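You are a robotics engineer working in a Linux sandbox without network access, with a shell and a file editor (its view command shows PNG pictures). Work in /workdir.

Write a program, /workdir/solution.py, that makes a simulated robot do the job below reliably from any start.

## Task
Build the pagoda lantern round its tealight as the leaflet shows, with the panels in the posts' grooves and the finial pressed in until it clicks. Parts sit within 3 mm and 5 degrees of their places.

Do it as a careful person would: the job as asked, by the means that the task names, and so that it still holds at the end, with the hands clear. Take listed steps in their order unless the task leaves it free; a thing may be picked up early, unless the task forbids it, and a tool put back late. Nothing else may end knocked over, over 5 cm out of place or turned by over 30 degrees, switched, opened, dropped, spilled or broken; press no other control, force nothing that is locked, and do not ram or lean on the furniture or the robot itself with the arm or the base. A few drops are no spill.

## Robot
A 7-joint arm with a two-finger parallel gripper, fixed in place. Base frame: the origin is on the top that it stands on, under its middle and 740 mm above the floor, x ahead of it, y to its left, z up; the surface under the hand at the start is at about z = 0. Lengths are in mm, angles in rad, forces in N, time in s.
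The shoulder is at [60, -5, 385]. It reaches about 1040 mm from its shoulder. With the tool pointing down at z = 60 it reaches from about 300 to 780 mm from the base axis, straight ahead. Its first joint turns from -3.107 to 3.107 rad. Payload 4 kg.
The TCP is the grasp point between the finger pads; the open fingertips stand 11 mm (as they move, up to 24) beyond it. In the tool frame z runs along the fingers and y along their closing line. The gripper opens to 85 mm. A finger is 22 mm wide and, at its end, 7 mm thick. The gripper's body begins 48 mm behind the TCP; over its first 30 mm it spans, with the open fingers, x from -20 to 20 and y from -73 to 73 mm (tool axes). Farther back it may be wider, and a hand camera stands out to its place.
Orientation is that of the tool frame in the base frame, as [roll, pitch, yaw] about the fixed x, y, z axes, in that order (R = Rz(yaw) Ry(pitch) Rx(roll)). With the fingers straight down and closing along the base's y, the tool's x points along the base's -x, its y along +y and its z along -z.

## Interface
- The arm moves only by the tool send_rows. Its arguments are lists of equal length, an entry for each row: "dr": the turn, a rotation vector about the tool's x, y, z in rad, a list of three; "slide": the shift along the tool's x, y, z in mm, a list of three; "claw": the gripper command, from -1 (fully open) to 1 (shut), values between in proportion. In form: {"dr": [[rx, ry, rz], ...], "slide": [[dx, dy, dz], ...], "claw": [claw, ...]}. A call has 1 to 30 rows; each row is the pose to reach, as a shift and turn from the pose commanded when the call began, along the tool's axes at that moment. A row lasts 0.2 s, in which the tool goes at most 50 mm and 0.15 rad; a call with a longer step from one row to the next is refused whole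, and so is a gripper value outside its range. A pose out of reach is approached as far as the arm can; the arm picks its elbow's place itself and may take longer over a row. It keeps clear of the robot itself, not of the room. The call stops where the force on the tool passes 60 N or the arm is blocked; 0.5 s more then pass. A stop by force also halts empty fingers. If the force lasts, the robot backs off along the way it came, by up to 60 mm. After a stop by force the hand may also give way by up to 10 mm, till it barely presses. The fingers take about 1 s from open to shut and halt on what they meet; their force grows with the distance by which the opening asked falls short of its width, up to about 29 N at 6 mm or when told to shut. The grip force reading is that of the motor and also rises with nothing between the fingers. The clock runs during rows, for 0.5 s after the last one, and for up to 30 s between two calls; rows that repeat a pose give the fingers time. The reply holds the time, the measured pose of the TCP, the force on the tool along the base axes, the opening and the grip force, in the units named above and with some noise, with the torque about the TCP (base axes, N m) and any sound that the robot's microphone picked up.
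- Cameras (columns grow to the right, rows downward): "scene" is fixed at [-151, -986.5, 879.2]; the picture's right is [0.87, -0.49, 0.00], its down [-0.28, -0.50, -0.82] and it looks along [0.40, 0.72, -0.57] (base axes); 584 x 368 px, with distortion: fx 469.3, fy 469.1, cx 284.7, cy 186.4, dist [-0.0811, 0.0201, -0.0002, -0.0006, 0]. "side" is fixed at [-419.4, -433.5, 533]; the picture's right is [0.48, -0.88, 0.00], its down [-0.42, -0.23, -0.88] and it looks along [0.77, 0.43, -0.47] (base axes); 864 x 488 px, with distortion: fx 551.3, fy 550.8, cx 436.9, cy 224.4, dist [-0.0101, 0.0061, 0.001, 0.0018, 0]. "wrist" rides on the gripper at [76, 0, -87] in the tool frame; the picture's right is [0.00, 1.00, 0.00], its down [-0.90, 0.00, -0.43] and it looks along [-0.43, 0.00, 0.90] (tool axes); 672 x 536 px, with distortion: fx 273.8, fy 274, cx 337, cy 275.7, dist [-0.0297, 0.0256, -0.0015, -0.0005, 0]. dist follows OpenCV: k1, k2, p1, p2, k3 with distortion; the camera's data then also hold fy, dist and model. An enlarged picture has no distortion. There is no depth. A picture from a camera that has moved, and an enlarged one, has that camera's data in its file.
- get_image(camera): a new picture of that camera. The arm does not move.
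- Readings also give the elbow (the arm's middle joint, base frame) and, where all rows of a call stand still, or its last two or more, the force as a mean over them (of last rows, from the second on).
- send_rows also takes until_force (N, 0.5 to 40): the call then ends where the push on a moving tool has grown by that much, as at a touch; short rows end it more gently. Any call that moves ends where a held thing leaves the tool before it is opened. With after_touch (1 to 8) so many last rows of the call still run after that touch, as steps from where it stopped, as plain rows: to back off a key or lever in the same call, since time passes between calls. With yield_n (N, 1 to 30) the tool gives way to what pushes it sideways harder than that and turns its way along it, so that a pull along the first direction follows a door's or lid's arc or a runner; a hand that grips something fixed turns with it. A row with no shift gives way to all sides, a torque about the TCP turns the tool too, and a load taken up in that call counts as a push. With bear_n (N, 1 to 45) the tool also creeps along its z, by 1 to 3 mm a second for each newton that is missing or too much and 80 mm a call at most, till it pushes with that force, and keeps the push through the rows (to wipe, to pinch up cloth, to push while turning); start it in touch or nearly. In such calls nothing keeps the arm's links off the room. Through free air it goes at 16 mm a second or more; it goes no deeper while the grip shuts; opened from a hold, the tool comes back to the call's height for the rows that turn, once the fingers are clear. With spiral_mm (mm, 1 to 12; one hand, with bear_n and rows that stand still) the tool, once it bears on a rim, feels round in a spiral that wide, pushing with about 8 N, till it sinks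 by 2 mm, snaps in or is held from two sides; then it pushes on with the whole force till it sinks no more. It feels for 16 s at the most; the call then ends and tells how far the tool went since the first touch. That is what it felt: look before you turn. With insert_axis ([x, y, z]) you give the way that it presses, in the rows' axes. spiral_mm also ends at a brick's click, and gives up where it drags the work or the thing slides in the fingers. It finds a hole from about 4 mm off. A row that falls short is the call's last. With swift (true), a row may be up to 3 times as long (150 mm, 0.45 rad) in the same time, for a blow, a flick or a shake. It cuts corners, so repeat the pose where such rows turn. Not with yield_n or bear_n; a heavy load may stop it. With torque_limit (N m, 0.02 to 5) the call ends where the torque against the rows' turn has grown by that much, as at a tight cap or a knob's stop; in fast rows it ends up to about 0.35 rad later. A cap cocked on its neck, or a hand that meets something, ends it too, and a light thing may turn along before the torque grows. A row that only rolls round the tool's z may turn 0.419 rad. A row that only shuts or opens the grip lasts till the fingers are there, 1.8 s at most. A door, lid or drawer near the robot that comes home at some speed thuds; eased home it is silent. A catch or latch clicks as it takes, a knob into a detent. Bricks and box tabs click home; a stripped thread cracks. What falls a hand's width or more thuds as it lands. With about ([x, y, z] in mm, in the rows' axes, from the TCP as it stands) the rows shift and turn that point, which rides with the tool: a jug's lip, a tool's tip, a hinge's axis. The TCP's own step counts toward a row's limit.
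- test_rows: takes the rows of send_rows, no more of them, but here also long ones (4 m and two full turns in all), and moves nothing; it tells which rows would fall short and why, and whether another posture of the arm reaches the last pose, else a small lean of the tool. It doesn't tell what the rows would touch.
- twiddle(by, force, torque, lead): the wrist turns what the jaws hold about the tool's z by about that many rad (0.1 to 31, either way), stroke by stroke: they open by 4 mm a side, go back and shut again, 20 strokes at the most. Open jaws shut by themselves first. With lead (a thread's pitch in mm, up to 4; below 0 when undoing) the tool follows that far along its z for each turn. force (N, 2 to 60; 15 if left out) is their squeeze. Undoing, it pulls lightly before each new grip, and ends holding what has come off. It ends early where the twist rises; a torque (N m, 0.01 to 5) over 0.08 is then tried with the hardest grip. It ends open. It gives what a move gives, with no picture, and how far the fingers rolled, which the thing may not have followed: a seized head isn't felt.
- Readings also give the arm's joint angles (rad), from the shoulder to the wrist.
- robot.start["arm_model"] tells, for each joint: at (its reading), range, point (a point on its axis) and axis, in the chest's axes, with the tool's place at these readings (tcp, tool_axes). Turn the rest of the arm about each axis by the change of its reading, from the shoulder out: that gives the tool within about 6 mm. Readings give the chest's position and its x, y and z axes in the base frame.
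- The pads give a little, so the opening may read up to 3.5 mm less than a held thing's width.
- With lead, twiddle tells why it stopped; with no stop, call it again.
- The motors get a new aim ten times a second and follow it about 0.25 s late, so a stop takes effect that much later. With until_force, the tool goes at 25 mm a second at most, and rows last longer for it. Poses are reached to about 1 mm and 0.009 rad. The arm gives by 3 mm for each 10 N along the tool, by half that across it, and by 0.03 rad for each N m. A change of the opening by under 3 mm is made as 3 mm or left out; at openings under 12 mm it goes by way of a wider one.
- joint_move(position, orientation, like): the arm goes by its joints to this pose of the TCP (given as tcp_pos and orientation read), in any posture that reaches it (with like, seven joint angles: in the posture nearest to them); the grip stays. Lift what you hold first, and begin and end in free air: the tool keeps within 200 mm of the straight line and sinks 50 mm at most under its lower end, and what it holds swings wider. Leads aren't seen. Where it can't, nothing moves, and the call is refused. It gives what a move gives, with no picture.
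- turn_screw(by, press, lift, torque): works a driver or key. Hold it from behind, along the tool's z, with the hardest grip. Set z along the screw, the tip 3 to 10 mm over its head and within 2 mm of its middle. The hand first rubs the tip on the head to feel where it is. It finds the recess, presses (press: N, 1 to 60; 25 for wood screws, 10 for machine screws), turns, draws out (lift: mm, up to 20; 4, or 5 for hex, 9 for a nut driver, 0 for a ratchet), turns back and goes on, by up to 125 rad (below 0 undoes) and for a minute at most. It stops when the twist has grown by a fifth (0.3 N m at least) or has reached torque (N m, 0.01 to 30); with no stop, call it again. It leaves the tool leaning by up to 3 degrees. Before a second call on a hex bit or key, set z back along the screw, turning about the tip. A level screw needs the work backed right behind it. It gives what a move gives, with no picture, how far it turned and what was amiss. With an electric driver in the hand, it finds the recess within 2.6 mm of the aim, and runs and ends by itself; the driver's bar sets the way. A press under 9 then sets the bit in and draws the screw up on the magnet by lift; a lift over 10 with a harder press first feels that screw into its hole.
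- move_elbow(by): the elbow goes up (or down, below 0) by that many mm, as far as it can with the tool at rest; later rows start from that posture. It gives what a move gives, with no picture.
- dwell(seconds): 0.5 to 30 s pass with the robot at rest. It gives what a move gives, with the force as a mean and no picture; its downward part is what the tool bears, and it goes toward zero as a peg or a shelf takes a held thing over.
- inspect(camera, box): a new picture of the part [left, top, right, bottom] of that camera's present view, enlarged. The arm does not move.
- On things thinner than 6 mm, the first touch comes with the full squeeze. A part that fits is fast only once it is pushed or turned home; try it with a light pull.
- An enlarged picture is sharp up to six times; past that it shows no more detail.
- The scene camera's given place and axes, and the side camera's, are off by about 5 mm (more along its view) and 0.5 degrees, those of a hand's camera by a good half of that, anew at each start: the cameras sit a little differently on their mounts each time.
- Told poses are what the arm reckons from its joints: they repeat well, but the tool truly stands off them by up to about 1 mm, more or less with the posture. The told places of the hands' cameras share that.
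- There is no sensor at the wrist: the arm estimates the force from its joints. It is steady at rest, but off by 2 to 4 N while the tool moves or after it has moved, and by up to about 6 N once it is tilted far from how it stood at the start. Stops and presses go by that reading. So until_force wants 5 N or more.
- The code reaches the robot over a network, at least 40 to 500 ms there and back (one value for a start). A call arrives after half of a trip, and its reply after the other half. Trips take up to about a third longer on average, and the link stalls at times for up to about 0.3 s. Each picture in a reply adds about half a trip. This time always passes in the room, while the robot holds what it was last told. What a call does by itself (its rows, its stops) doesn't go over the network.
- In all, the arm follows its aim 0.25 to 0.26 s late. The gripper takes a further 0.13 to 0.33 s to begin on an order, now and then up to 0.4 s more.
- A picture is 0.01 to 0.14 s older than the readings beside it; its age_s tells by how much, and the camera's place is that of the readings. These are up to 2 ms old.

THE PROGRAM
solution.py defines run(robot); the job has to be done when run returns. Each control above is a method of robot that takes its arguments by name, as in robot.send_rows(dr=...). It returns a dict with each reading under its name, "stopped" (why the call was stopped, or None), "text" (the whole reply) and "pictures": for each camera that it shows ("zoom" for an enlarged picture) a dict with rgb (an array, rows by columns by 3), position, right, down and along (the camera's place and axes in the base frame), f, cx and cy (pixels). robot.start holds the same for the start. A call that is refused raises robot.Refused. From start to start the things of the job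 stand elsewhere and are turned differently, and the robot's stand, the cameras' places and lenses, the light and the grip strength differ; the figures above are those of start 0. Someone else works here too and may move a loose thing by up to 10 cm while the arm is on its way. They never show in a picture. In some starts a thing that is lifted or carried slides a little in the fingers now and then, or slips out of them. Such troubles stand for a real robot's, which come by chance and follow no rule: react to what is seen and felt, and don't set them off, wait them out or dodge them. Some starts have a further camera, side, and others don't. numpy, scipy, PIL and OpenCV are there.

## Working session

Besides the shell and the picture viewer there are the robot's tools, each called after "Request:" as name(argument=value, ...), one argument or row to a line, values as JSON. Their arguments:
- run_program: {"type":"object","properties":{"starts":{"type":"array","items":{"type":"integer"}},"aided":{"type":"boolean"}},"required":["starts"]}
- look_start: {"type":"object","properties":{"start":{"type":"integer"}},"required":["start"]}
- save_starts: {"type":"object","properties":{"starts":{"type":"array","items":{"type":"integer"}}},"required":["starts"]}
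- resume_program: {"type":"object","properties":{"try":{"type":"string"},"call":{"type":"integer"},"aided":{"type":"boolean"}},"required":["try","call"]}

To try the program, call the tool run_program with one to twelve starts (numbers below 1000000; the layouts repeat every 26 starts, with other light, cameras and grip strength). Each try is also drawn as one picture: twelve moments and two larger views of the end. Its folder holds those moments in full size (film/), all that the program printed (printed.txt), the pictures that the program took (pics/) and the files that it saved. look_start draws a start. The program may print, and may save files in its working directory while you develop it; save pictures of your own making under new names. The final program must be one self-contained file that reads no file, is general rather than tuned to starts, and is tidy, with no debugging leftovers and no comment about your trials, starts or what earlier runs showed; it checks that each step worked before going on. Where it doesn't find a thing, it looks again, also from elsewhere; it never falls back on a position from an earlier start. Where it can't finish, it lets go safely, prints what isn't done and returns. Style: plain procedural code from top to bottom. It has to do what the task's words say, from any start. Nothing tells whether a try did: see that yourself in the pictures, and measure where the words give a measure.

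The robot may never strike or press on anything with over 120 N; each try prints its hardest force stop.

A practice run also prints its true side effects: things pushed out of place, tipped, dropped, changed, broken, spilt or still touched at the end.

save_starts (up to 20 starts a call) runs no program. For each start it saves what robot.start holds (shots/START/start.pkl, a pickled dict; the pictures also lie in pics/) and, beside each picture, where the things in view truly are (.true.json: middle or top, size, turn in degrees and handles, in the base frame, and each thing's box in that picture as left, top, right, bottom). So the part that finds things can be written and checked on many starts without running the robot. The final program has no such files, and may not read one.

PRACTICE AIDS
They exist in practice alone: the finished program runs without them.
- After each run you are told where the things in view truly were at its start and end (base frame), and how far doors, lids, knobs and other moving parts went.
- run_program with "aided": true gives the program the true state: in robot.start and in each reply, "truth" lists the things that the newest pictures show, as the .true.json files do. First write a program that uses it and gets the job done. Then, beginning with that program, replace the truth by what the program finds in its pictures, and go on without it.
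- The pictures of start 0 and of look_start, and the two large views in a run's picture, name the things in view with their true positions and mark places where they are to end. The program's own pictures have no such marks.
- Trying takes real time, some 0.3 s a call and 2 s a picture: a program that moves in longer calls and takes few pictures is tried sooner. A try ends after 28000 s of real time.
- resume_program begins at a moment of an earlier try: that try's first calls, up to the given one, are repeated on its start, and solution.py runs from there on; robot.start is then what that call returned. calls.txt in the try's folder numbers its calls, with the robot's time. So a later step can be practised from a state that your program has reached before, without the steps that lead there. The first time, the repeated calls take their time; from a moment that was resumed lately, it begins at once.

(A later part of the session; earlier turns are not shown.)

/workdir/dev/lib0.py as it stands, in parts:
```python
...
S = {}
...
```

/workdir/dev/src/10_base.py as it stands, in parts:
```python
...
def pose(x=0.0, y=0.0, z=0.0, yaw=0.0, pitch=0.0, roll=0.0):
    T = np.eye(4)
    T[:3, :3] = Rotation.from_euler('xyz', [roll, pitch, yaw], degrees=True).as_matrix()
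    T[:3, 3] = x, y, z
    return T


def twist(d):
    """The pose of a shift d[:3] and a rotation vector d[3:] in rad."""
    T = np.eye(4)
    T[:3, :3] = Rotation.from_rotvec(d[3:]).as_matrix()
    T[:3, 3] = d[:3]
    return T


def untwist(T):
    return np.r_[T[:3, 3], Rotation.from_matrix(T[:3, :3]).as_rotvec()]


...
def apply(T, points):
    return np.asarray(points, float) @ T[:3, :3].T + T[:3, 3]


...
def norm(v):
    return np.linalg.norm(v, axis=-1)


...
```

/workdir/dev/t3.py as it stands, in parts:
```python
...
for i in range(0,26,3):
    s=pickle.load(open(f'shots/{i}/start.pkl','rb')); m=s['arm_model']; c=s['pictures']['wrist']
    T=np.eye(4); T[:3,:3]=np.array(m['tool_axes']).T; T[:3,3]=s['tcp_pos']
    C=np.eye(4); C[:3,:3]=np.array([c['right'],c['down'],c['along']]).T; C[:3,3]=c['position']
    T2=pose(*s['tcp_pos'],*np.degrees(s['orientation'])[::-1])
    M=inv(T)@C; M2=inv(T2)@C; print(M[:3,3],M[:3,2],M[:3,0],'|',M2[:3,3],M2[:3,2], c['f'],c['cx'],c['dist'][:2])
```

View /workdir/out/a.png

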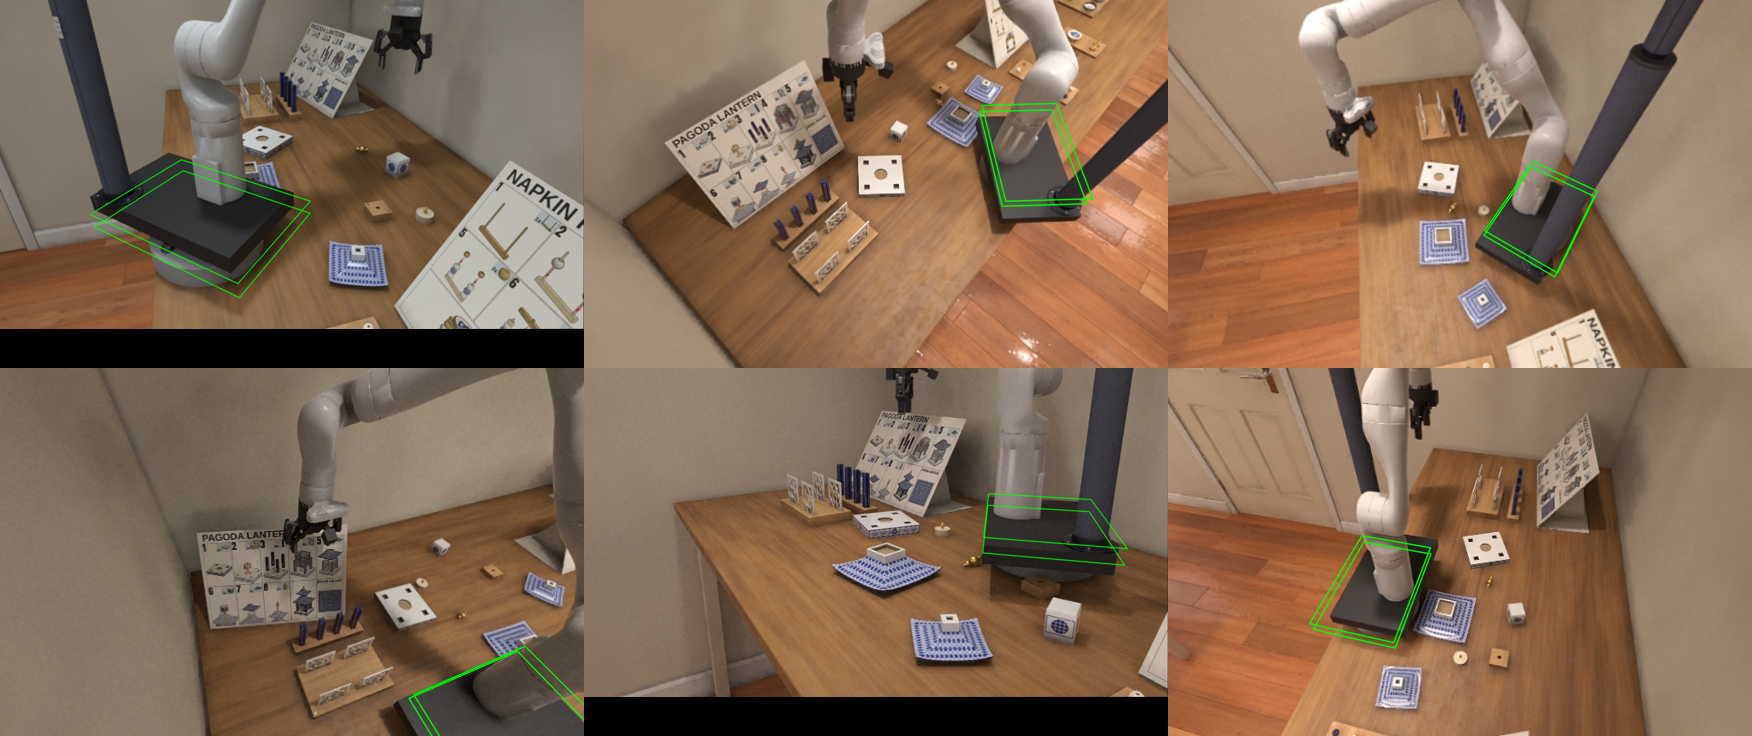

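```bash
cd /workdir
cat > dev/src/20_models.py <<'EOF'


# ---------------------------------------------------------------- the kit's shapes
# An edge is a row: point, direction, the normals of its two faces, its rounding, and its kind.
# PLAIN edges show as a change of shade, OUTLINE edges also change colour where they bound the
# part in the picture, and RIM edges always change colour toward their second face.

PLAIN, OUTLINE, RIM = 0, 1, 2
X, Y, Z = np.eye(3)

PLINTH_TOP, SOCKET_AT, SOCKET_FLOOR, RECESS_FLOOR = 24.0, 44.1, 8.0, 19.0
POST_LENGTH, PANEL_WIDTH, PANEL_HEIGHT = 116.0, 79.0, 98.0
RACK_FLOOR, RACK_TOP = 8.0, 26.0
FINIAL_BALL = np.array([0.0, 0.0, 22.0])


def edge(points, face_a, face_b, kind, step=2.0, rounding=0.0):
    points = np.array(points, float)
    along = np.r_[0, np.cumsum(norm(np.diff(points, axis=0)))]
    count = max(1, int(round(along[-1] / step)))
    ends = np.array([np.interp(np.linspace(0, along[-1], count + 1), along, c) for c in points.T]).T
    way = np.diff(ends, axis=0)
    rest = np.r_[face_a, face_b, rounding, kind]
    return np.hstack([(ends[1:] + ends[:-1]) / 2, way / norm(way)[:, None], np.tile(rest, (count, 1))])


def repeated(rows, times):
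    """The edges together with their copies turned round the part's axis."""
    rows = np.vstack(rows)
    copies = []
    for k in range(times):
        copy = rows.copy()
        copy[:, :12] = apply(pose(yaw=360.0 * k / times), rows[:, :12].reshape(-1, 3)).reshape(-1, 12)
        copies.append(copy)
    return np.vstack(copies)


def moved(rows, d):
    return rows + np.r_[d, np.zeros(11)]


def square(half, z, face_a, face_b, kind, step=2.0, rounding=0.0):
    end = half - 0.8
    return repeated([edge([(half, -end, z), (half, end, z)], face_a, face_b, kind, step, rounding)], 4)


def circle(radius, z, face_a, face_b, kind, count, rounding=0.0):
    return repeated([edge([(radius, -0.1, z), (radius, 0.1, z)], face_a, face_b, kind, 1, rounding)], count)


def block(half_x, half_y, low, high, x=0.0, y=0.0):
    """A box as its middle and half sizes."""
    return np.array([x, y, (low + high) / 2, half_x, half_y, (high - low) / 2])


def plinth_model():
    socket = moved(square(8.5, PLINTH_TOP, Z, -X, RIM, 1.5), (SOCKET_AT, SOCKET_AT, 0))
    return dict(edges=np.vstack([square(68, PLINTH_TOP, Z, X, RIM, 3), repeated([socket], 4),
                                 circle(20.15, PLINTH_TOP, Z, -X, RIM, 40)]),
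                solids=[block(68, 68, 0, PLINTH_TOP)], colour='pale', turns=4)


def tealight_model(top=18.0, radius=19.0):
    return dict(edges=np.vstack([circle(radius, top, Z, X, OUTLINE, 72), circle(radius, 0, -Z, X, OUTLINE, 72)]),
                solids=[block(13.4, 13.4, 0, top), block(3, 3, top, 33)],
                hull=[block(19, 8, 0, top), block(8, 19, 0, top), block(15, 15, 0, top), block(4, 4, top, 33)],
                colour='pale', turns=0)


def post_model(rounding=0.9):
    rows = [edge([(8, 8, 2), (8, 8, POST_LENGTH - 2)], X, Y, OUTLINE, 2.5, rounding)]
    for z, face in ((POST_LENGTH, Z), (0, -Z)):
        for s in (1, -1):
            rows.append(edge([(8, 3 * s, z), (8, 7 * s, z)], face, X, OUTLINE, 0.7, rounding))
            rows.append(edge([(4.8, 2 * s, z), (7, 2 * s, z)], face, -s * Y, PLAIN, 0.8, rounding))
        rows.append(edge([(4.05, -1.5, z), (4.05, 1.5, z)], face, X, PLAIN, 0.75))
    corners = [block(2.6, 2.6, 0.4, POST_LENGTH - 0.4, 5 * a, 5 * b) for a in (1, -1) for b in (1, -1)]
    return dict(edges=repeated(rows, 4), solids=corners + [block(4, 4, 0, POST_LENGTH)],
                hull=[block(8, 8, 0, POST_LENGTH)], colour='navy', turns=4)


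def panel_model():
    w, h, t = PANEL_WIDTH / 2, PANEL_HEIGHT, 1.5
    rows = []
    for z, face in ((h, Z), (0, -Z)):
        rows.append(edge([(1 - w, t, z), (w - 1, t, z)], face, Y, OUTLINE, 2))
        rows.append(edge([(w, -1.1, z), (w, 1.1, z)], face, X, OUTLINE, 0.3))
    for s in (1, -1):
        rows.append(edge([(w, s * t, 1), (w, s * t, h - 1)], X, s * Y, OUTLINE, 2.5))
    return dict(edges=repeated(rows, 2), solids=[block(w, t, 0, h)], colour='pale', turns=2)


def roof_model(half, eave, sweep, neck, top, collar, hole, flare, lip, bevel=0.6, power=3.0):
    """half, eave, sweep: the eaves' half width, height and rise at the corners; neck, top, collar:
    the collar's foot, top and half width; hole, flare: its opening's half width and chamfer."""
    u = np.linspace(-0.98, 0.98, 25)
    line = np.c_[np.full(25, half), half * u, eave + sweep * np.abs(u) ** power]
    rows = [edge(line, Z, X, OUTLINE, half / 20), edge(line - 3 * Z, -Z, X, OUTLINE, half / 20),
            edge([(collar, collar, neck + 1), (collar, collar, top - 1)], X, Y, PLAIN, 2)]
    edges = np.vstack([repeated(rows, 4), square(collar, top, Z, X, PLAIN, collar / 8, bevel),
                       square(collar, neck, X, X, PLAIN, collar / 6),
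                       square(hole, top - flare, Z, -X, RIM, max(hole / 8, 0.8))])
    steps = [block(collar + f * (half - collar), collar + f * (half - collar), eave - 2, eave + g * (neck - eave))
             for f, g in ((0.15, 0.7), (0.35, 0.4), (0.6, 0.15))]
    opening = hole + flare
    walls = [block((collar - opening) / 2, collar - 0.3, neck, top - 0.3, s * (collar + opening) / 2 - 0.3 * s)
             for s in (1, -1)]
    walls += [w[[1, 0, 2, 4, 3, 5]] for w in walls]
    return dict(edges=edges, solids=steps + walls + [block(half - 0.5, half - 0.5, eave - 2.5, eave - 0.5)],
                hull=steps + [block(half, half, eave - 3, eave + sweep), block(collar, collar, 0, top),
                              block(lip, lip, 0, eave)], colour='pale', turns=4)


def storey_model(bevel=1.5):
    slope = (X + Z) / np.sqrt(2)
    rows = [edge([(21, 21, 2.5), (21, 21, 47.5)], X, Y, OUTLINE)]
    rings = [square(21 - bevel, 50, Z, slope, OUTLINE), square(21, 50 - bevel, slope, X, OUTLINE),
             square(21 - bevel, 0, -Z, slope * (1, 1, -1), OUTLINE), square(21, bevel, slope * (1, 1, -1), X, OUTLINE)]
    return dict(edges=np.vstack([repeated(rows, 4)] + rings),
                solids=[block(21, 21, bevel, 50 - bevel), block(21 - bevel, 21 - bevel, 0, 50)],
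                colour='pale', turns=4)


def finial_model():
    """The finial is turned on a lathe: its outline is that of a chain of balls (height, radius)."""
    balls = [(3.2, 3.7), (5, 4), (6.5, 4), (8, 4), (9.5, 4), (FINIAL_BALL[2], 11), (36.3, 6.7),
             (41.5, 3.6), (43, 2.9), (44.5, 2.1), (46.5, 1.1)]
    return dict(edges=np.vstack([circle(8, 12, -Z, X, OUTLINE, 36), circle(3, 0, -Z, X, OUTLINE, 16)]),
                balls=np.array(balls, float), solids=[block(5.6, 5.6, 12, 15)],
                hull=[block(4, 4, 0, 12), block(9, 9, 12, 31), block(5, 5, 31, 47)], colour='gold', turns=0)


MODELS = {'plinth': plinth_model(), 'tealight': tealight_model(), 'post': post_model(), 'panel': panel_model(),
          'large roof': roof_model(78, 11, 6.5, 40, 54, 27, 21.5, 1.2, 58.5),
          'upper storey': storey_model(),
          'small roof': roof_model(52, 9, 5, 31, 45, 12, 4.5, 1.5, 27.5),
          'finial': finial_model()}
EOF
cat > dev/src/30_vision.py <<'EOF'


# ---------------------------------------------------------------- pictures

def camera_pose(raw):
    T = np.eye(4)
    T[:3, :3] = Rotation.from_matrix(np.array([raw['right'], raw['down'], raw['along']]).T).as_matrix()
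    T[:3, 3] = raw['position']
    return T


def picture(raw, on_hand):
    """A picture without distortion, with the hand's pose and opening if it rode on the hand."""
    rgb, f = np.ascontiguousarray(raw['rgb'], np.uint8), float(raw['f'])
    if raw.get('dist') is not None:
        given = np.array([[f, 0, raw['cx']], [0, raw.get('fy', f), raw['cy']], [0, 0, 1]])
        wanted = np.array([[f, 0, raw['cx']], [0, f, raw['cy']], [0, 0, 1]])
        maps = cv2.initUndistortRectifyMap(given, np.array(raw['dist'], float), None, wanted, rgb.shape[1::-1], cv2.CV_32FC1)
        rgb = cv2.remap(rgb, *maps, cv2.INTER_LINEAR, borderMode=cv2.BORDER_REPLICATE)
    pic = dict(rgb=rgb.astype(np.float32), f=f, centre=np.array([raw['cx'], raw['cy']], float),
               told=camera_pose(raw), hand=None)
    if on_hand:
        pic.update(hand=pic['told'] @ inv(S['told mount']), gap=S['gap'])
    return pic


def eye(pic):
    return pic['told'] if pic['hand'] is None else pic['hand'] @ S['mount']


def project(pic, points):
    local = apply(inv(eye(pic)), points)
    depth = np.maximum(local[..., 2:], 1e-3)
    return local[..., :2] / depth * pic['f'] + pic['centre']


def within(pic, uv, border=0):
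    height, width = pic['rgb'].shape[:2]
    return ((uv[..., 0] >= border) & (uv[..., 0] <= width - 1 - border)
            & (uv[..., 1] >= border) & (uv[..., 1] <= height - 1 - border))


def lookup(image, uv):
    u = np.clip(np.rint(uv[..., 0]), 0, image.shape[1] - 1).astype(np.intp)
    v = np.clip(np.rint(uv[..., 1]), 0, image.shape[0] - 1).astype(np.intp)
    return image[v, u]


def step_up(value, low, high):
    return np.clip((value - low) / (high - low), 0, 1)


def tones(pic):
    """Warmth, yellowness and brightness of each pixel, measured against the table's wood."""
    if 'tones' not in pic:
        r, g, b = np.log(cv2.GaussianBlur(pic['rgb'], (0, 0), 0.7) + 6).transpose(2, 0, 1)
        red, blue = pic.get('wood', S['wood'])
        pic['tones'] = (r - b - red - blue, (g - b - blue) - 1.25 * (r - g - red), g)
    return pic['tones']


def colour(pic, name):
    """How much each pixel looks like that colour, from 0 to 1."""
    if name not in pic:
        warmth, yellow, light = tones(pic)
        if name == 'pale':
            found = step_up(warmth, -0.3, -0.55)
        elif name == 'blue':
            found = step_up(warmth, -0.85, -1.05)
        elif name == 'navy':
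            found = step_up(warmth, -0.75, -1.0)
        else:
            found = step_up(yellow, 0.15, 0.35) * step_up(warmth, -0.35, -0.1)
        pic[name] = found.astype(np.float32)
    return pic[name]


def fingertip(gap):
    """How far the fingertips stand beyond the TCP at that opening."""
    return float(np.sqrt(57.5 ** 2 - (gap / 2 - 5.7) ** 2) - 33.2)


def hand_boxes(gap):
    tip, inner = fingertip(gap), gap / 2
    boxes = [block(38, 40, -145, -70), block(20, 40, -75, -47)]
    for s in (1, -1):
        boxes += [block(11, 3.75, tip - 37.5, tip, y=s * (inner + 3.75)),
                  block(9, 4, tip - 37.5, tip - 6, y=s * (inner + 10)),
                  block(19.5, 16, -75, tip - 37, y=s * (inner + 16.5)),
                  block(14, 20, -90, tip - 45, y=s * min(inner + 26, 53))]
    return boxes


def hidden(origin, points, T, boxes, margin):
    """Which points are hidden from the origin by these boxes, which stand at pose T."""
    if not len(points) or not len(boxes):
        return np.zeros(len(points), bool)
    back, boxes = inv(T), np.array(boxes)
    start = apply(back, origin)
    way = (apply(back, points) - start)[:, None]
    way = np.where(np.abs(way) < 1e-9, 1e-9, way)
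    half = np.maximum(boxes[:, 3:] + margin, 0.05)
    a, b = (boxes[:, :3] - half - start) / way, (boxes[:, :3] + half - start) / way
    enter, leave = np.minimum(a, b).max(axis=2), np.maximum(a, b).min(axis=2)
    return ((enter < leave) & (enter < 1) & (leave > 0)).any(axis=1)


def in_sight(pic, points, others=()):
    """Which points the picture shows, with the hand and the other things (pose, boxes) in the way."""
    origin = eye(pic)[:3, 3]
    seen = within(pic, project(pic, points), 4)
    if pic['hand'] is not None:
        seen[seen] = ~hidden(origin, points[seen], pic['hand'], hand_boxes(pic['gap']), 0.4)
    for T, boxes in others:
        seen[seen] = ~hidden(origin, points[seen], T, boxes, 0.5)
    return seen


# ---------------------------------------------------------------- fitting a shape to pictures

def ball_outlines(balls, origin):
    """Points, outward normals and directions of the outline of a chain of balls on the z axis."""
    rows = []
    for z, radius in balls:
        view = origin - z * Z
        distance = norm(view)
        view = view / distance
        a = np.cross(view, X if abs(view[0]) < 0.9 else Y)
        a /= norm(a)
        angle = np.linspace(0, 2 * np.pi, int(8 + 5 * radius), endpoint=False)[:, None]
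        out = np.cos(angle) * a + np.sin(angle) * np.cross(view, a)
        rows.append(np.hstack([z * Z + radius * (out + view * radius / distance), out, np.cross(view, out)]))
    return np.vstack(rows).reshape(-1, 3, 3).transpose(1, 0, 2)


def contour(pic, model, T, others=()):
    """The model's edges as the picture should show them: the points in the part's frame, their
    pixels, their normals in the picture (outward), and whether the colour changes across them."""
    origin = apply(inv(T), eye(pic)[:3, 3])
    rows = model['edges']
    point, way, face_a, face_b, rounding, kind = *rows[:, :12].reshape(-1, 4, 3).transpose(1, 0, 2), *rows[:, 12:].T
    view = origin - point
    view /= norm(view)[:, None]
    facing_a, facing_b = (face_a * view).sum(axis=1), (face_b * view).sum(axis=1)
    bounding = (facing_a > 0) != (facing_b > 0)
    across = np.cross(way, view)
    across /= norm(across)[:, None] + 1e-9
    between = face_a + face_b
    out = np.where(((kind == RIM) & ~bounding)[:, None], face_b - face_a, between)
    across *= np.where((across * out).sum(axis=1) < 0, -1, 1)[:, None]
    bulge = np.where(bounding[:, None], across, between / norm(between)[:, None])
    point = point + rounding[:, None] * (bulge - between)
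    coloured = (kind == RIM) | ((kind == OUTLINE) & bounding)
    keep = ((facing_a > 0) | (facing_b > 0)) & (np.abs((way * view).sum(axis=1)) < 0.99)
    point, way, across, coloured = point[keep], way[keep], across[keep], coloured[keep]
    if 'balls' in model:
        more, out, along = ball_outlines(model['balls'], origin)
        point, way, across = np.vstack([point, more]), np.vstack([way, along]), np.vstack([across, out])
        coloured = np.r_[coloured, np.ones(len(more), bool)]
        ray = (point - origin) / norm(point - origin)[:, None]
        miss = norm(np.cross(model['balls'][:, :1] * Z - origin, ray[:, None]))
        keep = (miss > model['balls'][:, 1] - 0.1).all(axis=1)
        point, way, across, coloured = point[keep], way[keep], across[keep], coloured[keep]
    keep = ~hidden(origin, point + 0.15 * across, np.eye(4), model['solids'], -0.1)
    keep &= in_sight(pic, apply(T, point), others)
    point, way, across, coloured = point[keep], way[keep], across[keep], coloured[keep]
    uv = project(pic, apply(T, point))
    along = project(pic, apply(T, point + 0.1 * way)) - uv
    normal = along[:, ::-1] * (1, -1) / (norm(along)[:, None] + 1e-12)
    normal *= np.where(((project(pic, apply(T, point + 0.1 * across)) - uv) * normal).sum(axis=1) < 0, -1, 1)[:, None]
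    return point, uv, normal, coloured


def pixel_motion(pic, T, points):
    """How the points' pixels move with a small shift and turn of the frame T that they are given in."""
    C = inv(eye(pic)) @ T
    local = apply(C, points)
    moves = np.concatenate([np.tile(np.eye(3), (len(points), 1, 1)), np.cross(np.eye(3), points[:, None])], axis=1)
    moves = moves @ C[:3, :3].T
    depth = local[:, None, 2:]
    return (pic['f'] * (moves[..., :2] - local[:, None, :2] * moves[..., 2:] / depth) / depth).transpose(0, 2, 1)


def edge_offsets(pic, uv, normal, reach):
    """How far along each normal the nearest clear edge lies, in pixels, and how strong it is."""
    steps = np.arange(-np.ceil(reach) - 3, np.ceil(reach) + 3.1, 0.5)
    profile = 0
    for side in (-1.2, 0, 1.2):
        at = (uv[:, None] + steps[:, None] * normal[:, None] + side * normal[:, None, ::-1] * (1, -1)).astype(np.float32)
        profile = profile + cv2.remap(pic['rgb'], at[..., 0], at[..., 1], cv2.INTER_LINEAR, borderMode=cv2.BORDER_REPLICATE) / 3
    slope = norm(ndimage.gaussian_filter1d(profile, 1.4, axis=1, order=1, mode='nearest')) * 2
    peak = (slope[:, 1:-1] >= slope[:, :-2]) & (slope[:, 1:-1] > slope[:, 2:]) & (np.abs(steps[1:-1]) <= reach)
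    merit = np.where(peak, slope[:, 1:-1] * np.exp(-(steps[1:-1] / reach) ** 2), 0)
    best, row = merit.argmax(axis=1) + 1, np.arange(len(uv))
    before, at, after = slope[row, best - 1], slope[row, best], slope[row, best + 1]
    offset = steps[best] + 0.25 * np.clip((after - before) / (2 * at - before - after + 1e-6), -1, 1)
    return offset, np.where(merit.max(axis=1) > 0, at, 0)


def edge_energy(pic, blur):
    key = ('energy', blur)
    if key not in pic:
        smooth = cv2.GaussianBlur(pic['rgb'], (0, 0), 0.8)
        gx, gy = cv2.Sobel(smooth, -1, 1, 0, scale=1 / 8), cv2.Sobel(smooth, -1, 0, 1, scale=1 / 8)
        xx, xy, yy = (gx * gx).sum(axis=2), (gx * gy).sum(axis=2), (gy * gy).sum(axis=2)
        field = np.dstack([xx - yy, 2 * xy]) / (xx + yy + 60)[..., None]
        pic[key] = cv2.GaussianBlur(field, (0, 0), blur) * np.float32(np.hypot(blur, 1.5) / 1.5)
    return pic[key]


def search(pics, model, T, spread, pivot, others):
    """The pose near T whose edges and colour borders agree best with the pictures."""
    rng = np.random.default_rng(0)
    centre, width = np.zeros(6), spread.copy()
    frame = T @ pose(*pivot)
    for _ in range(4):
        tries = centre + rng.uniform(-2, 2, (2500, 6)) * width
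        tries[0] = centre
        merit, samples = np.zeros(len(tries)), 0
        now = frame @ twist(centre)
        for pic in pics:
            point, uv, normal, coloured = contour(pic, model, now @ pose(*-pivot), others)
            some = rng.permutation(len(point))[:160]
            if len(some) < 6:
                continue
            point, uv, normal, coloured = point[some], uv[some], normal[some], coloured[some]
            motion = pixel_motion(pic, now, point - pivot)
            blur = float(np.clip(np.round(0.3 * np.median(norm(np.einsum('nij,ni->nj', motion, normal) * width))), 1, 6))
            at = (uv + np.tensordot(tries - centre, motion, (1, 2))).astype(np.float32)
            double = np.c_[normal[:, 0] ** 2 - normal[:, 1] ** 2, 2 * normal[:, 0] * normal[:, 1]]
            merit += np.minimum((lookup(edge_energy(pic, blur), at) * double).sum(axis=2), 1).sum(axis=1)
            paint = cv2.GaussianBlur(colour(pic, model['colour']), (0, 0), 0.6 * blur)
            out = normal[coloured] * (1 + blur)
            merit += 1.5 * (lookup(paint, at[:, coloured] - out) - lookup(paint, at[:, coloured] + out)).sum(axis=1)
            samples += len(some)
        centre = tries[np.argmax(merit / max(samples, 1) - 0.008 * ((tries / spread) ** 2).sum(axis=1))]
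        width = width * 0.42
    return frame @ twist(centre) @ pose(*-pivot)


def fit(pics, name, T, spread, pivot=(0, 0, 0), others=(), coarse=True):
    """Fit a part to pictures. spread says how far it may be from T: three shifts and three turns
    about the pivot, along the part's axes. Gives its pose, the share of its edges that were
    found, and the information matrix of the pose."""
    model, pivot = MODELS[name], np.array(pivot, float)
    spread = np.r_[spread[:3], np.radians(spread[3:])]
    prior = T @ pose(*pivot)
    frame = (search(pics, model, T, spread, pivot, others) if coarse else T) @ pose(*pivot)
    share, information = 0.0, np.diag(spread ** -2)
    for reach in (4, 3, 2.5, 2, 2):
        rows, offsets, strengths = [], [], []
        for pic in pics:
            point, uv, normal, _ = contour(pic, model, frame @ pose(*-pivot), others)
            if len(point):
                offset, strength = edge_offsets(pic, uv, normal, reach)
                rows.append(np.einsum('nij,ni->nj', pixel_motion(pic, frame, point - pivot), normal))
                offsets.append(offset)
                strengths.append(strength)
        if sum(map(len, rows)) < 12:
            return T, 0.0, information
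        rows, offsets, strengths = np.vstack(rows), np.concatenate(offsets), np.concatenate(strengths)
        trust, away, change = step_up(strengths, 3, 16), untwist(inv(prior) @ frame), np.zeros(6)
        for scale in (reach, 0.5 * reach, 0.35 * reach):
            weight = trust / (1 + ((offsets - rows @ change) / scale) ** 2) ** 2
            information = rows.T @ (rows * weight[:, None]) + np.diag(spread ** -2)
            change = np.linalg.solve(information, rows.T @ (weight * offsets) - away / spread ** 2)
        frame = frame @ twist(change)
        share = float(np.mean((np.abs(offsets - rows @ change) < 1.0) & (strengths > 5)))
    return frame @ pose(*-pivot), share, information
EOF
cat > dev/off.py <<'EOF'
# offline helpers
import json, pickle, glob, os, sys, time
for f in sorted(glob.glob('/workdir/dev/src/[0-8]*.py')): exec(compile(open(f).read(), f, 'exec'))
np.set_printoptions(suppress=True, linewidth=170, precision=2)
def raw_of(f):
    c = json.load(open(f + '.json')); c['rgb'] = cv2.imread(f + '.png')[:, :, ::-1]; return c
def setup(start):
    s = pickle.load(open(f'/workdir/shots/{start}/start.pkl', 'rb'))
    T = pose(*s['tcp_pos'], *np.degrees(s['orientation'])[::-1])
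    S['told mount'] = inv(T) @ camera_pose(s['pictures']['wrist']); S['mount'] = S['told mount'].copy(); S['gap'] = 85.; S['wood'] = (0.39, 0.48)
    return s
def load(f, gap=85., hand=True):
    S['gap'] = gap
    return picture(raw_of(f), hand)
def draw(pic, items, others=(), k=1):
    im = cv2.resize(pic['rgb'].astype(np.uint8), None, fx=k, fy=k, interpolation=cv2.INTER_CUBIC)
    for name, T in items:
        p, uv, n, col = contour(pic, MODELS[name], T, others)
        if not len(p): continue
        off, st = edge_offsets(pic, uv, n, 2)
        for u, o, s in zip(uv, off, st):
            cv2.circle(im, tuple(((u + 0.5) * k * 8 - 4).astype(int)), 9, (0, 255, 0) if abs(o) < 1 and s > 5 else (255, 0, 0), -1, cv2.LINE_AA, 3)
    return im
def sheet(ims, cols, out='/workdir/out/a.png', w=None):
    if w: ims = [cv2.resize(i, (w, int(i.shape[0] * w / i.shape[1])), interpolation=cv2.INTER_AREA) for i in ims]
    h, w = max(i.shape[0] for i in ims), max(i.shape[1] for i in ims)
    W = np.zeros((h * ((len(ims) + cols - 1) // cols), w * cols, 3), np.uint8)
    for i, im in enumerate(ims): W[i // cols * h:i // cols * h + im.shape[0], i % cols * w:i % cols * w + im.shape[1]] = im
    cv2.imwrite(out, W[:, :, ::-1])
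def desc(T):
    return np.r_[T[:3, 3], Rotation.from_matrix(T[:3, :3]).as_euler('xyz', degrees=True)].round(2)
EOF
cat > dev/t5.py <<'EOF'
exec(open('dev/off.py').read())
setup(21); D='runs/005_start21/pics/'
L=lambda n: load(D+n+'_zoom')
ims=[]
for n,name,T,sp in [('004','plinth',pose(412,248,0,164),[4,4,4,1,1,2]),('009','plinth',pose(412,248,0,164),[4,4,4,1,1,2]),
   ('014','tealight',pose(311,-203,0),[4,4,4,.3,.3,.01]),('019','finial',pose(267,-161,10,-137+0,0)@pose(0,0,0,0,0,105)@pose(0,0,-24),[4,4,4,5,5,.01]),
   ('025','large roof',pose(525,-132,0,46),[4,4,4,1,1,2]),('030','large roof',pose(525,-132,0,46),[4,4,4,1,1,2]),('035','upper storey',pose(453,-265,0,-178),[4,4,4,1,1,2]),
   ('045','small roof',pose(141,-335,0,-147),[4,4,4,1,1,2]),('060','panel',pose(572,310,8,-135),[4,4,4,1,1,2])]:
    pic=L(n); t=time.time()
    if name=='finial': T=pose(267,-161,10,-90)@pose(0,0,0,180,105,0)@pose(0,0,-24)
    F,share,info=fit([pic],name,T,sp,(0,0,20)); print(name,desc(F),'%.2f'%share,np.sqrt(np.diag(np.linalg.inv(info)))*[1,1,1,57,57,57],'%.2fs'%(time.time()-t))
    ims.append(draw(pic,[(name,F)]))
sheet(ims,3)
EOF
python3 dev/t5.py
```

```text
plinth [413.38 246.93   4.36   0.01   0.15 163.73] 1.00 [0.04 0.04 0.07 0.12 0.12 0.03] 0.28s
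plinth [413.88 249.84   4.21   0.03  -0.03 163.68] 0.98 [0.04 0.06 0.08 0.06 0.09 0.04] 0.24s
tealight [ 312.7  -202.53    3.37   -0.08   -0.      0.  ] 0.74 [0.07 0.13 0.21 0.17 0.18 0.01] 0.19s
finial [ 265.07 -178.96   22.14 -173.96   63.96  -91.67] 0.41 [0.46 0.04 0.21 0.17 0.54 0.01] 0.32s
large roof [ 526.14 -131.26    4.75   -0.02   -0.06   46.14] 1.00 [0.04 0.04 0.13 0.07 0.08 0.06] 0.22s
large roof [ 523.44 -128.78    4.13   -0.14    0.04   46.06] 0.81 [0.04 0.1  0.11 0.1  0.07 0.06] 0.21s
upper storey [ 454.32 -262.59    5.52   -0.41   -0.02 -178.05] 0.65 [0.05 0.08 0.11 0.18 0.1  0.11] 0.23s
small roof [ 144.04 -334.49    5.61    0.02   -0.15 -146.95] 0.62 [0.1  0.03 0.12 0.08 0.1  0.08] 0.24s
panel [ 572.13  312.1    11.09    0.28   -0.14 -134.99] 0.74 [0.09 0.22 0.18 0.21 0.11 0.18] 0.24s
```

View /workdir/out/a.png

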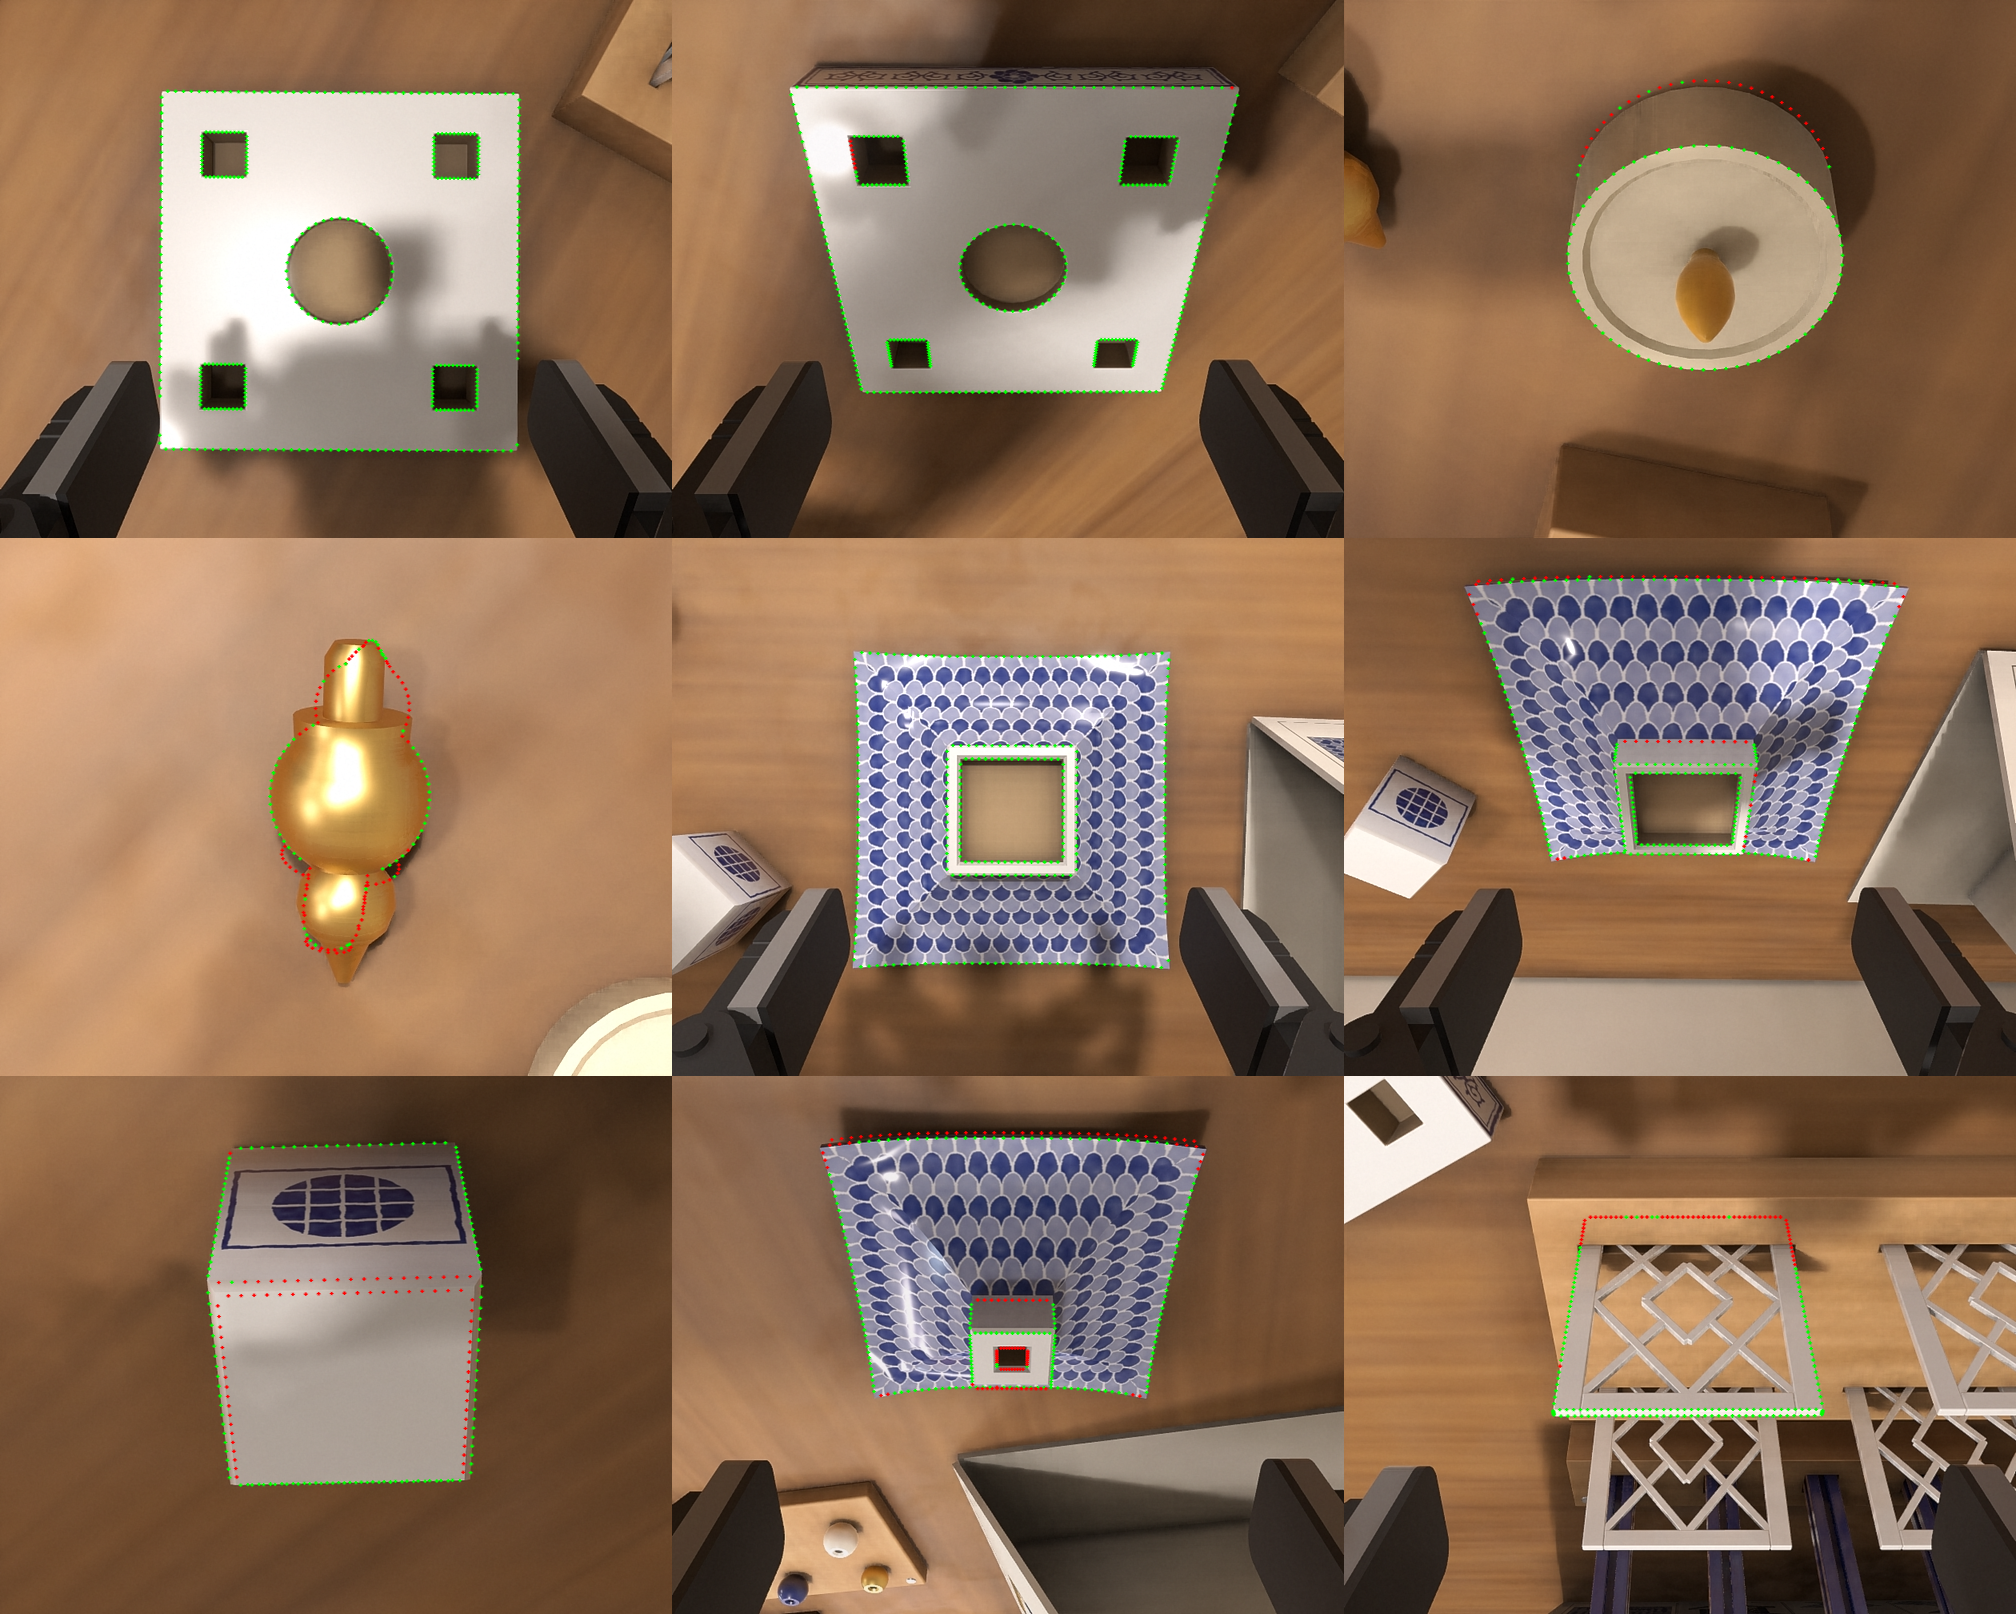

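```bash
cd /workdir; cat > dev/dims.py <<'EOF'
exec(open('dev/off.py').read())
from scipy.optimize import minimize
def dimfit(name, make, x0, cases, steps):
    """coordinate search over model parameters, poses refitted per picture"""
    x = np.array(x0, float); Ts = [c[1] for c in cases]
    def cost(x, coarse=False):
        MODELS[name] = make(*x); tot = 0; out = []
        for (pic, _, sp), T in zip(cases, Ts):
            F, share, _ = fit([pic], name, T, sp, (0, 0, 20), coarse=coarse); out.append(F)
            p, uv, n, _ = contour(pic, MODELS[name], F); off, st = edge_offsets(pic, uv, n, 4)
            tot += np.mean(np.where(st > 4, np.minimum(np.abs(off), 2.5) ** 1.5, 3))
        return tot, out
    best, Ts = cost(x, True)
    for scale in (1, 1, 0.5, 0.25, 0.12):
        for i, s in enumerate(steps):
            if not s: continue
            for d in (s * scale, -s * scale):
                while True:
                    y = x.copy(); y[i] += d; c, out = cost(y)
                    if c < best - 1e-3: best, x, Ts = c, y, out
                    else: break
    print(name, x, best, [desc(T) for T in Ts]); cost(x)
    return [draw(c[0], [(name, T)]) for c, T in zip(cases, Ts)]
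if __name__ == '__main__':
    setup(21); D = 'runs/005_start21/pics/'; L = lambda n, g=85.: load(D + n + '_zoom', g); sp = [4, 4, 4, .3, .3, 2]
    a = dict(large=[(L(n), pose(525, -132, 4, 46), sp) for n in ('025', '030')], small=[(L(n), pose(142, -335, 4, -147), sp) for n in ('040', '045')],
             upper=[(L('035'), pose(454, -263, 4, -178), sp)], tea=[(L('014'), pose(312, -203, 4), [4, 4, 4, .1, .1, .01])])
    setup(22); D = 'runs/006_start22/pics/'
    a['large'].append((L('057', 74), pose(289, -207, 0, 45), sp)); a['small'].append((L('105', 48), pose(57, -440, 0, 51), sp)); a['upper'].append((L('082', 66), pose(363, -404, 0, 28), sp))
    for k in a:
        for c in a[k]: c[0]['told'] = c[0]['told']; c[0]['hand'] = c[0]['told'] @ inv(S['mount'])
    ims = dimfit('large roof', lambda e, s, n, h, f, b, p: roof_model(78, e, s, n, 54, 27, h, f, 58.5, b, p), [11, 6.5, 40, 21.5, 1.2, .6, 3], a['large'], [1, 1, 1, .3, .4, .3, .5])[1:]
    ims += dimfit('small roof', lambda e, s, n, h, f, b, p: roof_model(52, e, s, n, 45, 12, h, f, 27.5, b, p), [10, 5, 31, 4.3, 1.5, .6, 3], a['small'], [1, 1, 1, .3, .4, .3, .5])[1:]
    ims += dimfit('upper storey', storey_model, [1.0], a['upper'], [.3])[:1]
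    ims += dimfit('tealight', lambda t: tealight_model(t), [17], a['tea'], [.6])
    sheet(ims, 3)
EOF
time python3 dev/dims.py
```

```text
large roof [11.    8.5  38.88 21.54  0.5  -0.15  3.  ] 0.7092181662857273 [array([ 526.15, -131.25,    4.34,   -0.04,   -0.08,   46.15]), array([ 523.37, -128.71,    3.65,   -0.05,    0.05,   46.08]), array([ 292.44, -207.97,    2.  ,   -0.01,   -0.35,   45.03])]
small roof [10.    6.   32.5   4.22  1.7   0.71  2.94] 1.330451264104859 [array([ 140.83, -336.38,    5.35,    0.05,    0.01, -146.92]), array([ 144.17, -334.41,    4.69,    0.03,    0.16, -146.94]), array([  55.77, -444.2 ,    3.04,   -0.37,   -0.04,   50.99])]
upper storey [1.23] 1.433428464645087 [array([ 454.36, -262.95,    5.18,    0.14,    0.01, -178.03]), array([ 365.84, -405.72,    2.86,    0.05,   -0.38,   27.57])]
tealight [17.52] 0.7286398770155991 [array([ 312.69, -202.56,    3.82,   -0.08,    0.01,   -0.  ])]
real	0m9.736s
user	0m11.511s
sys	0m0.304s
```

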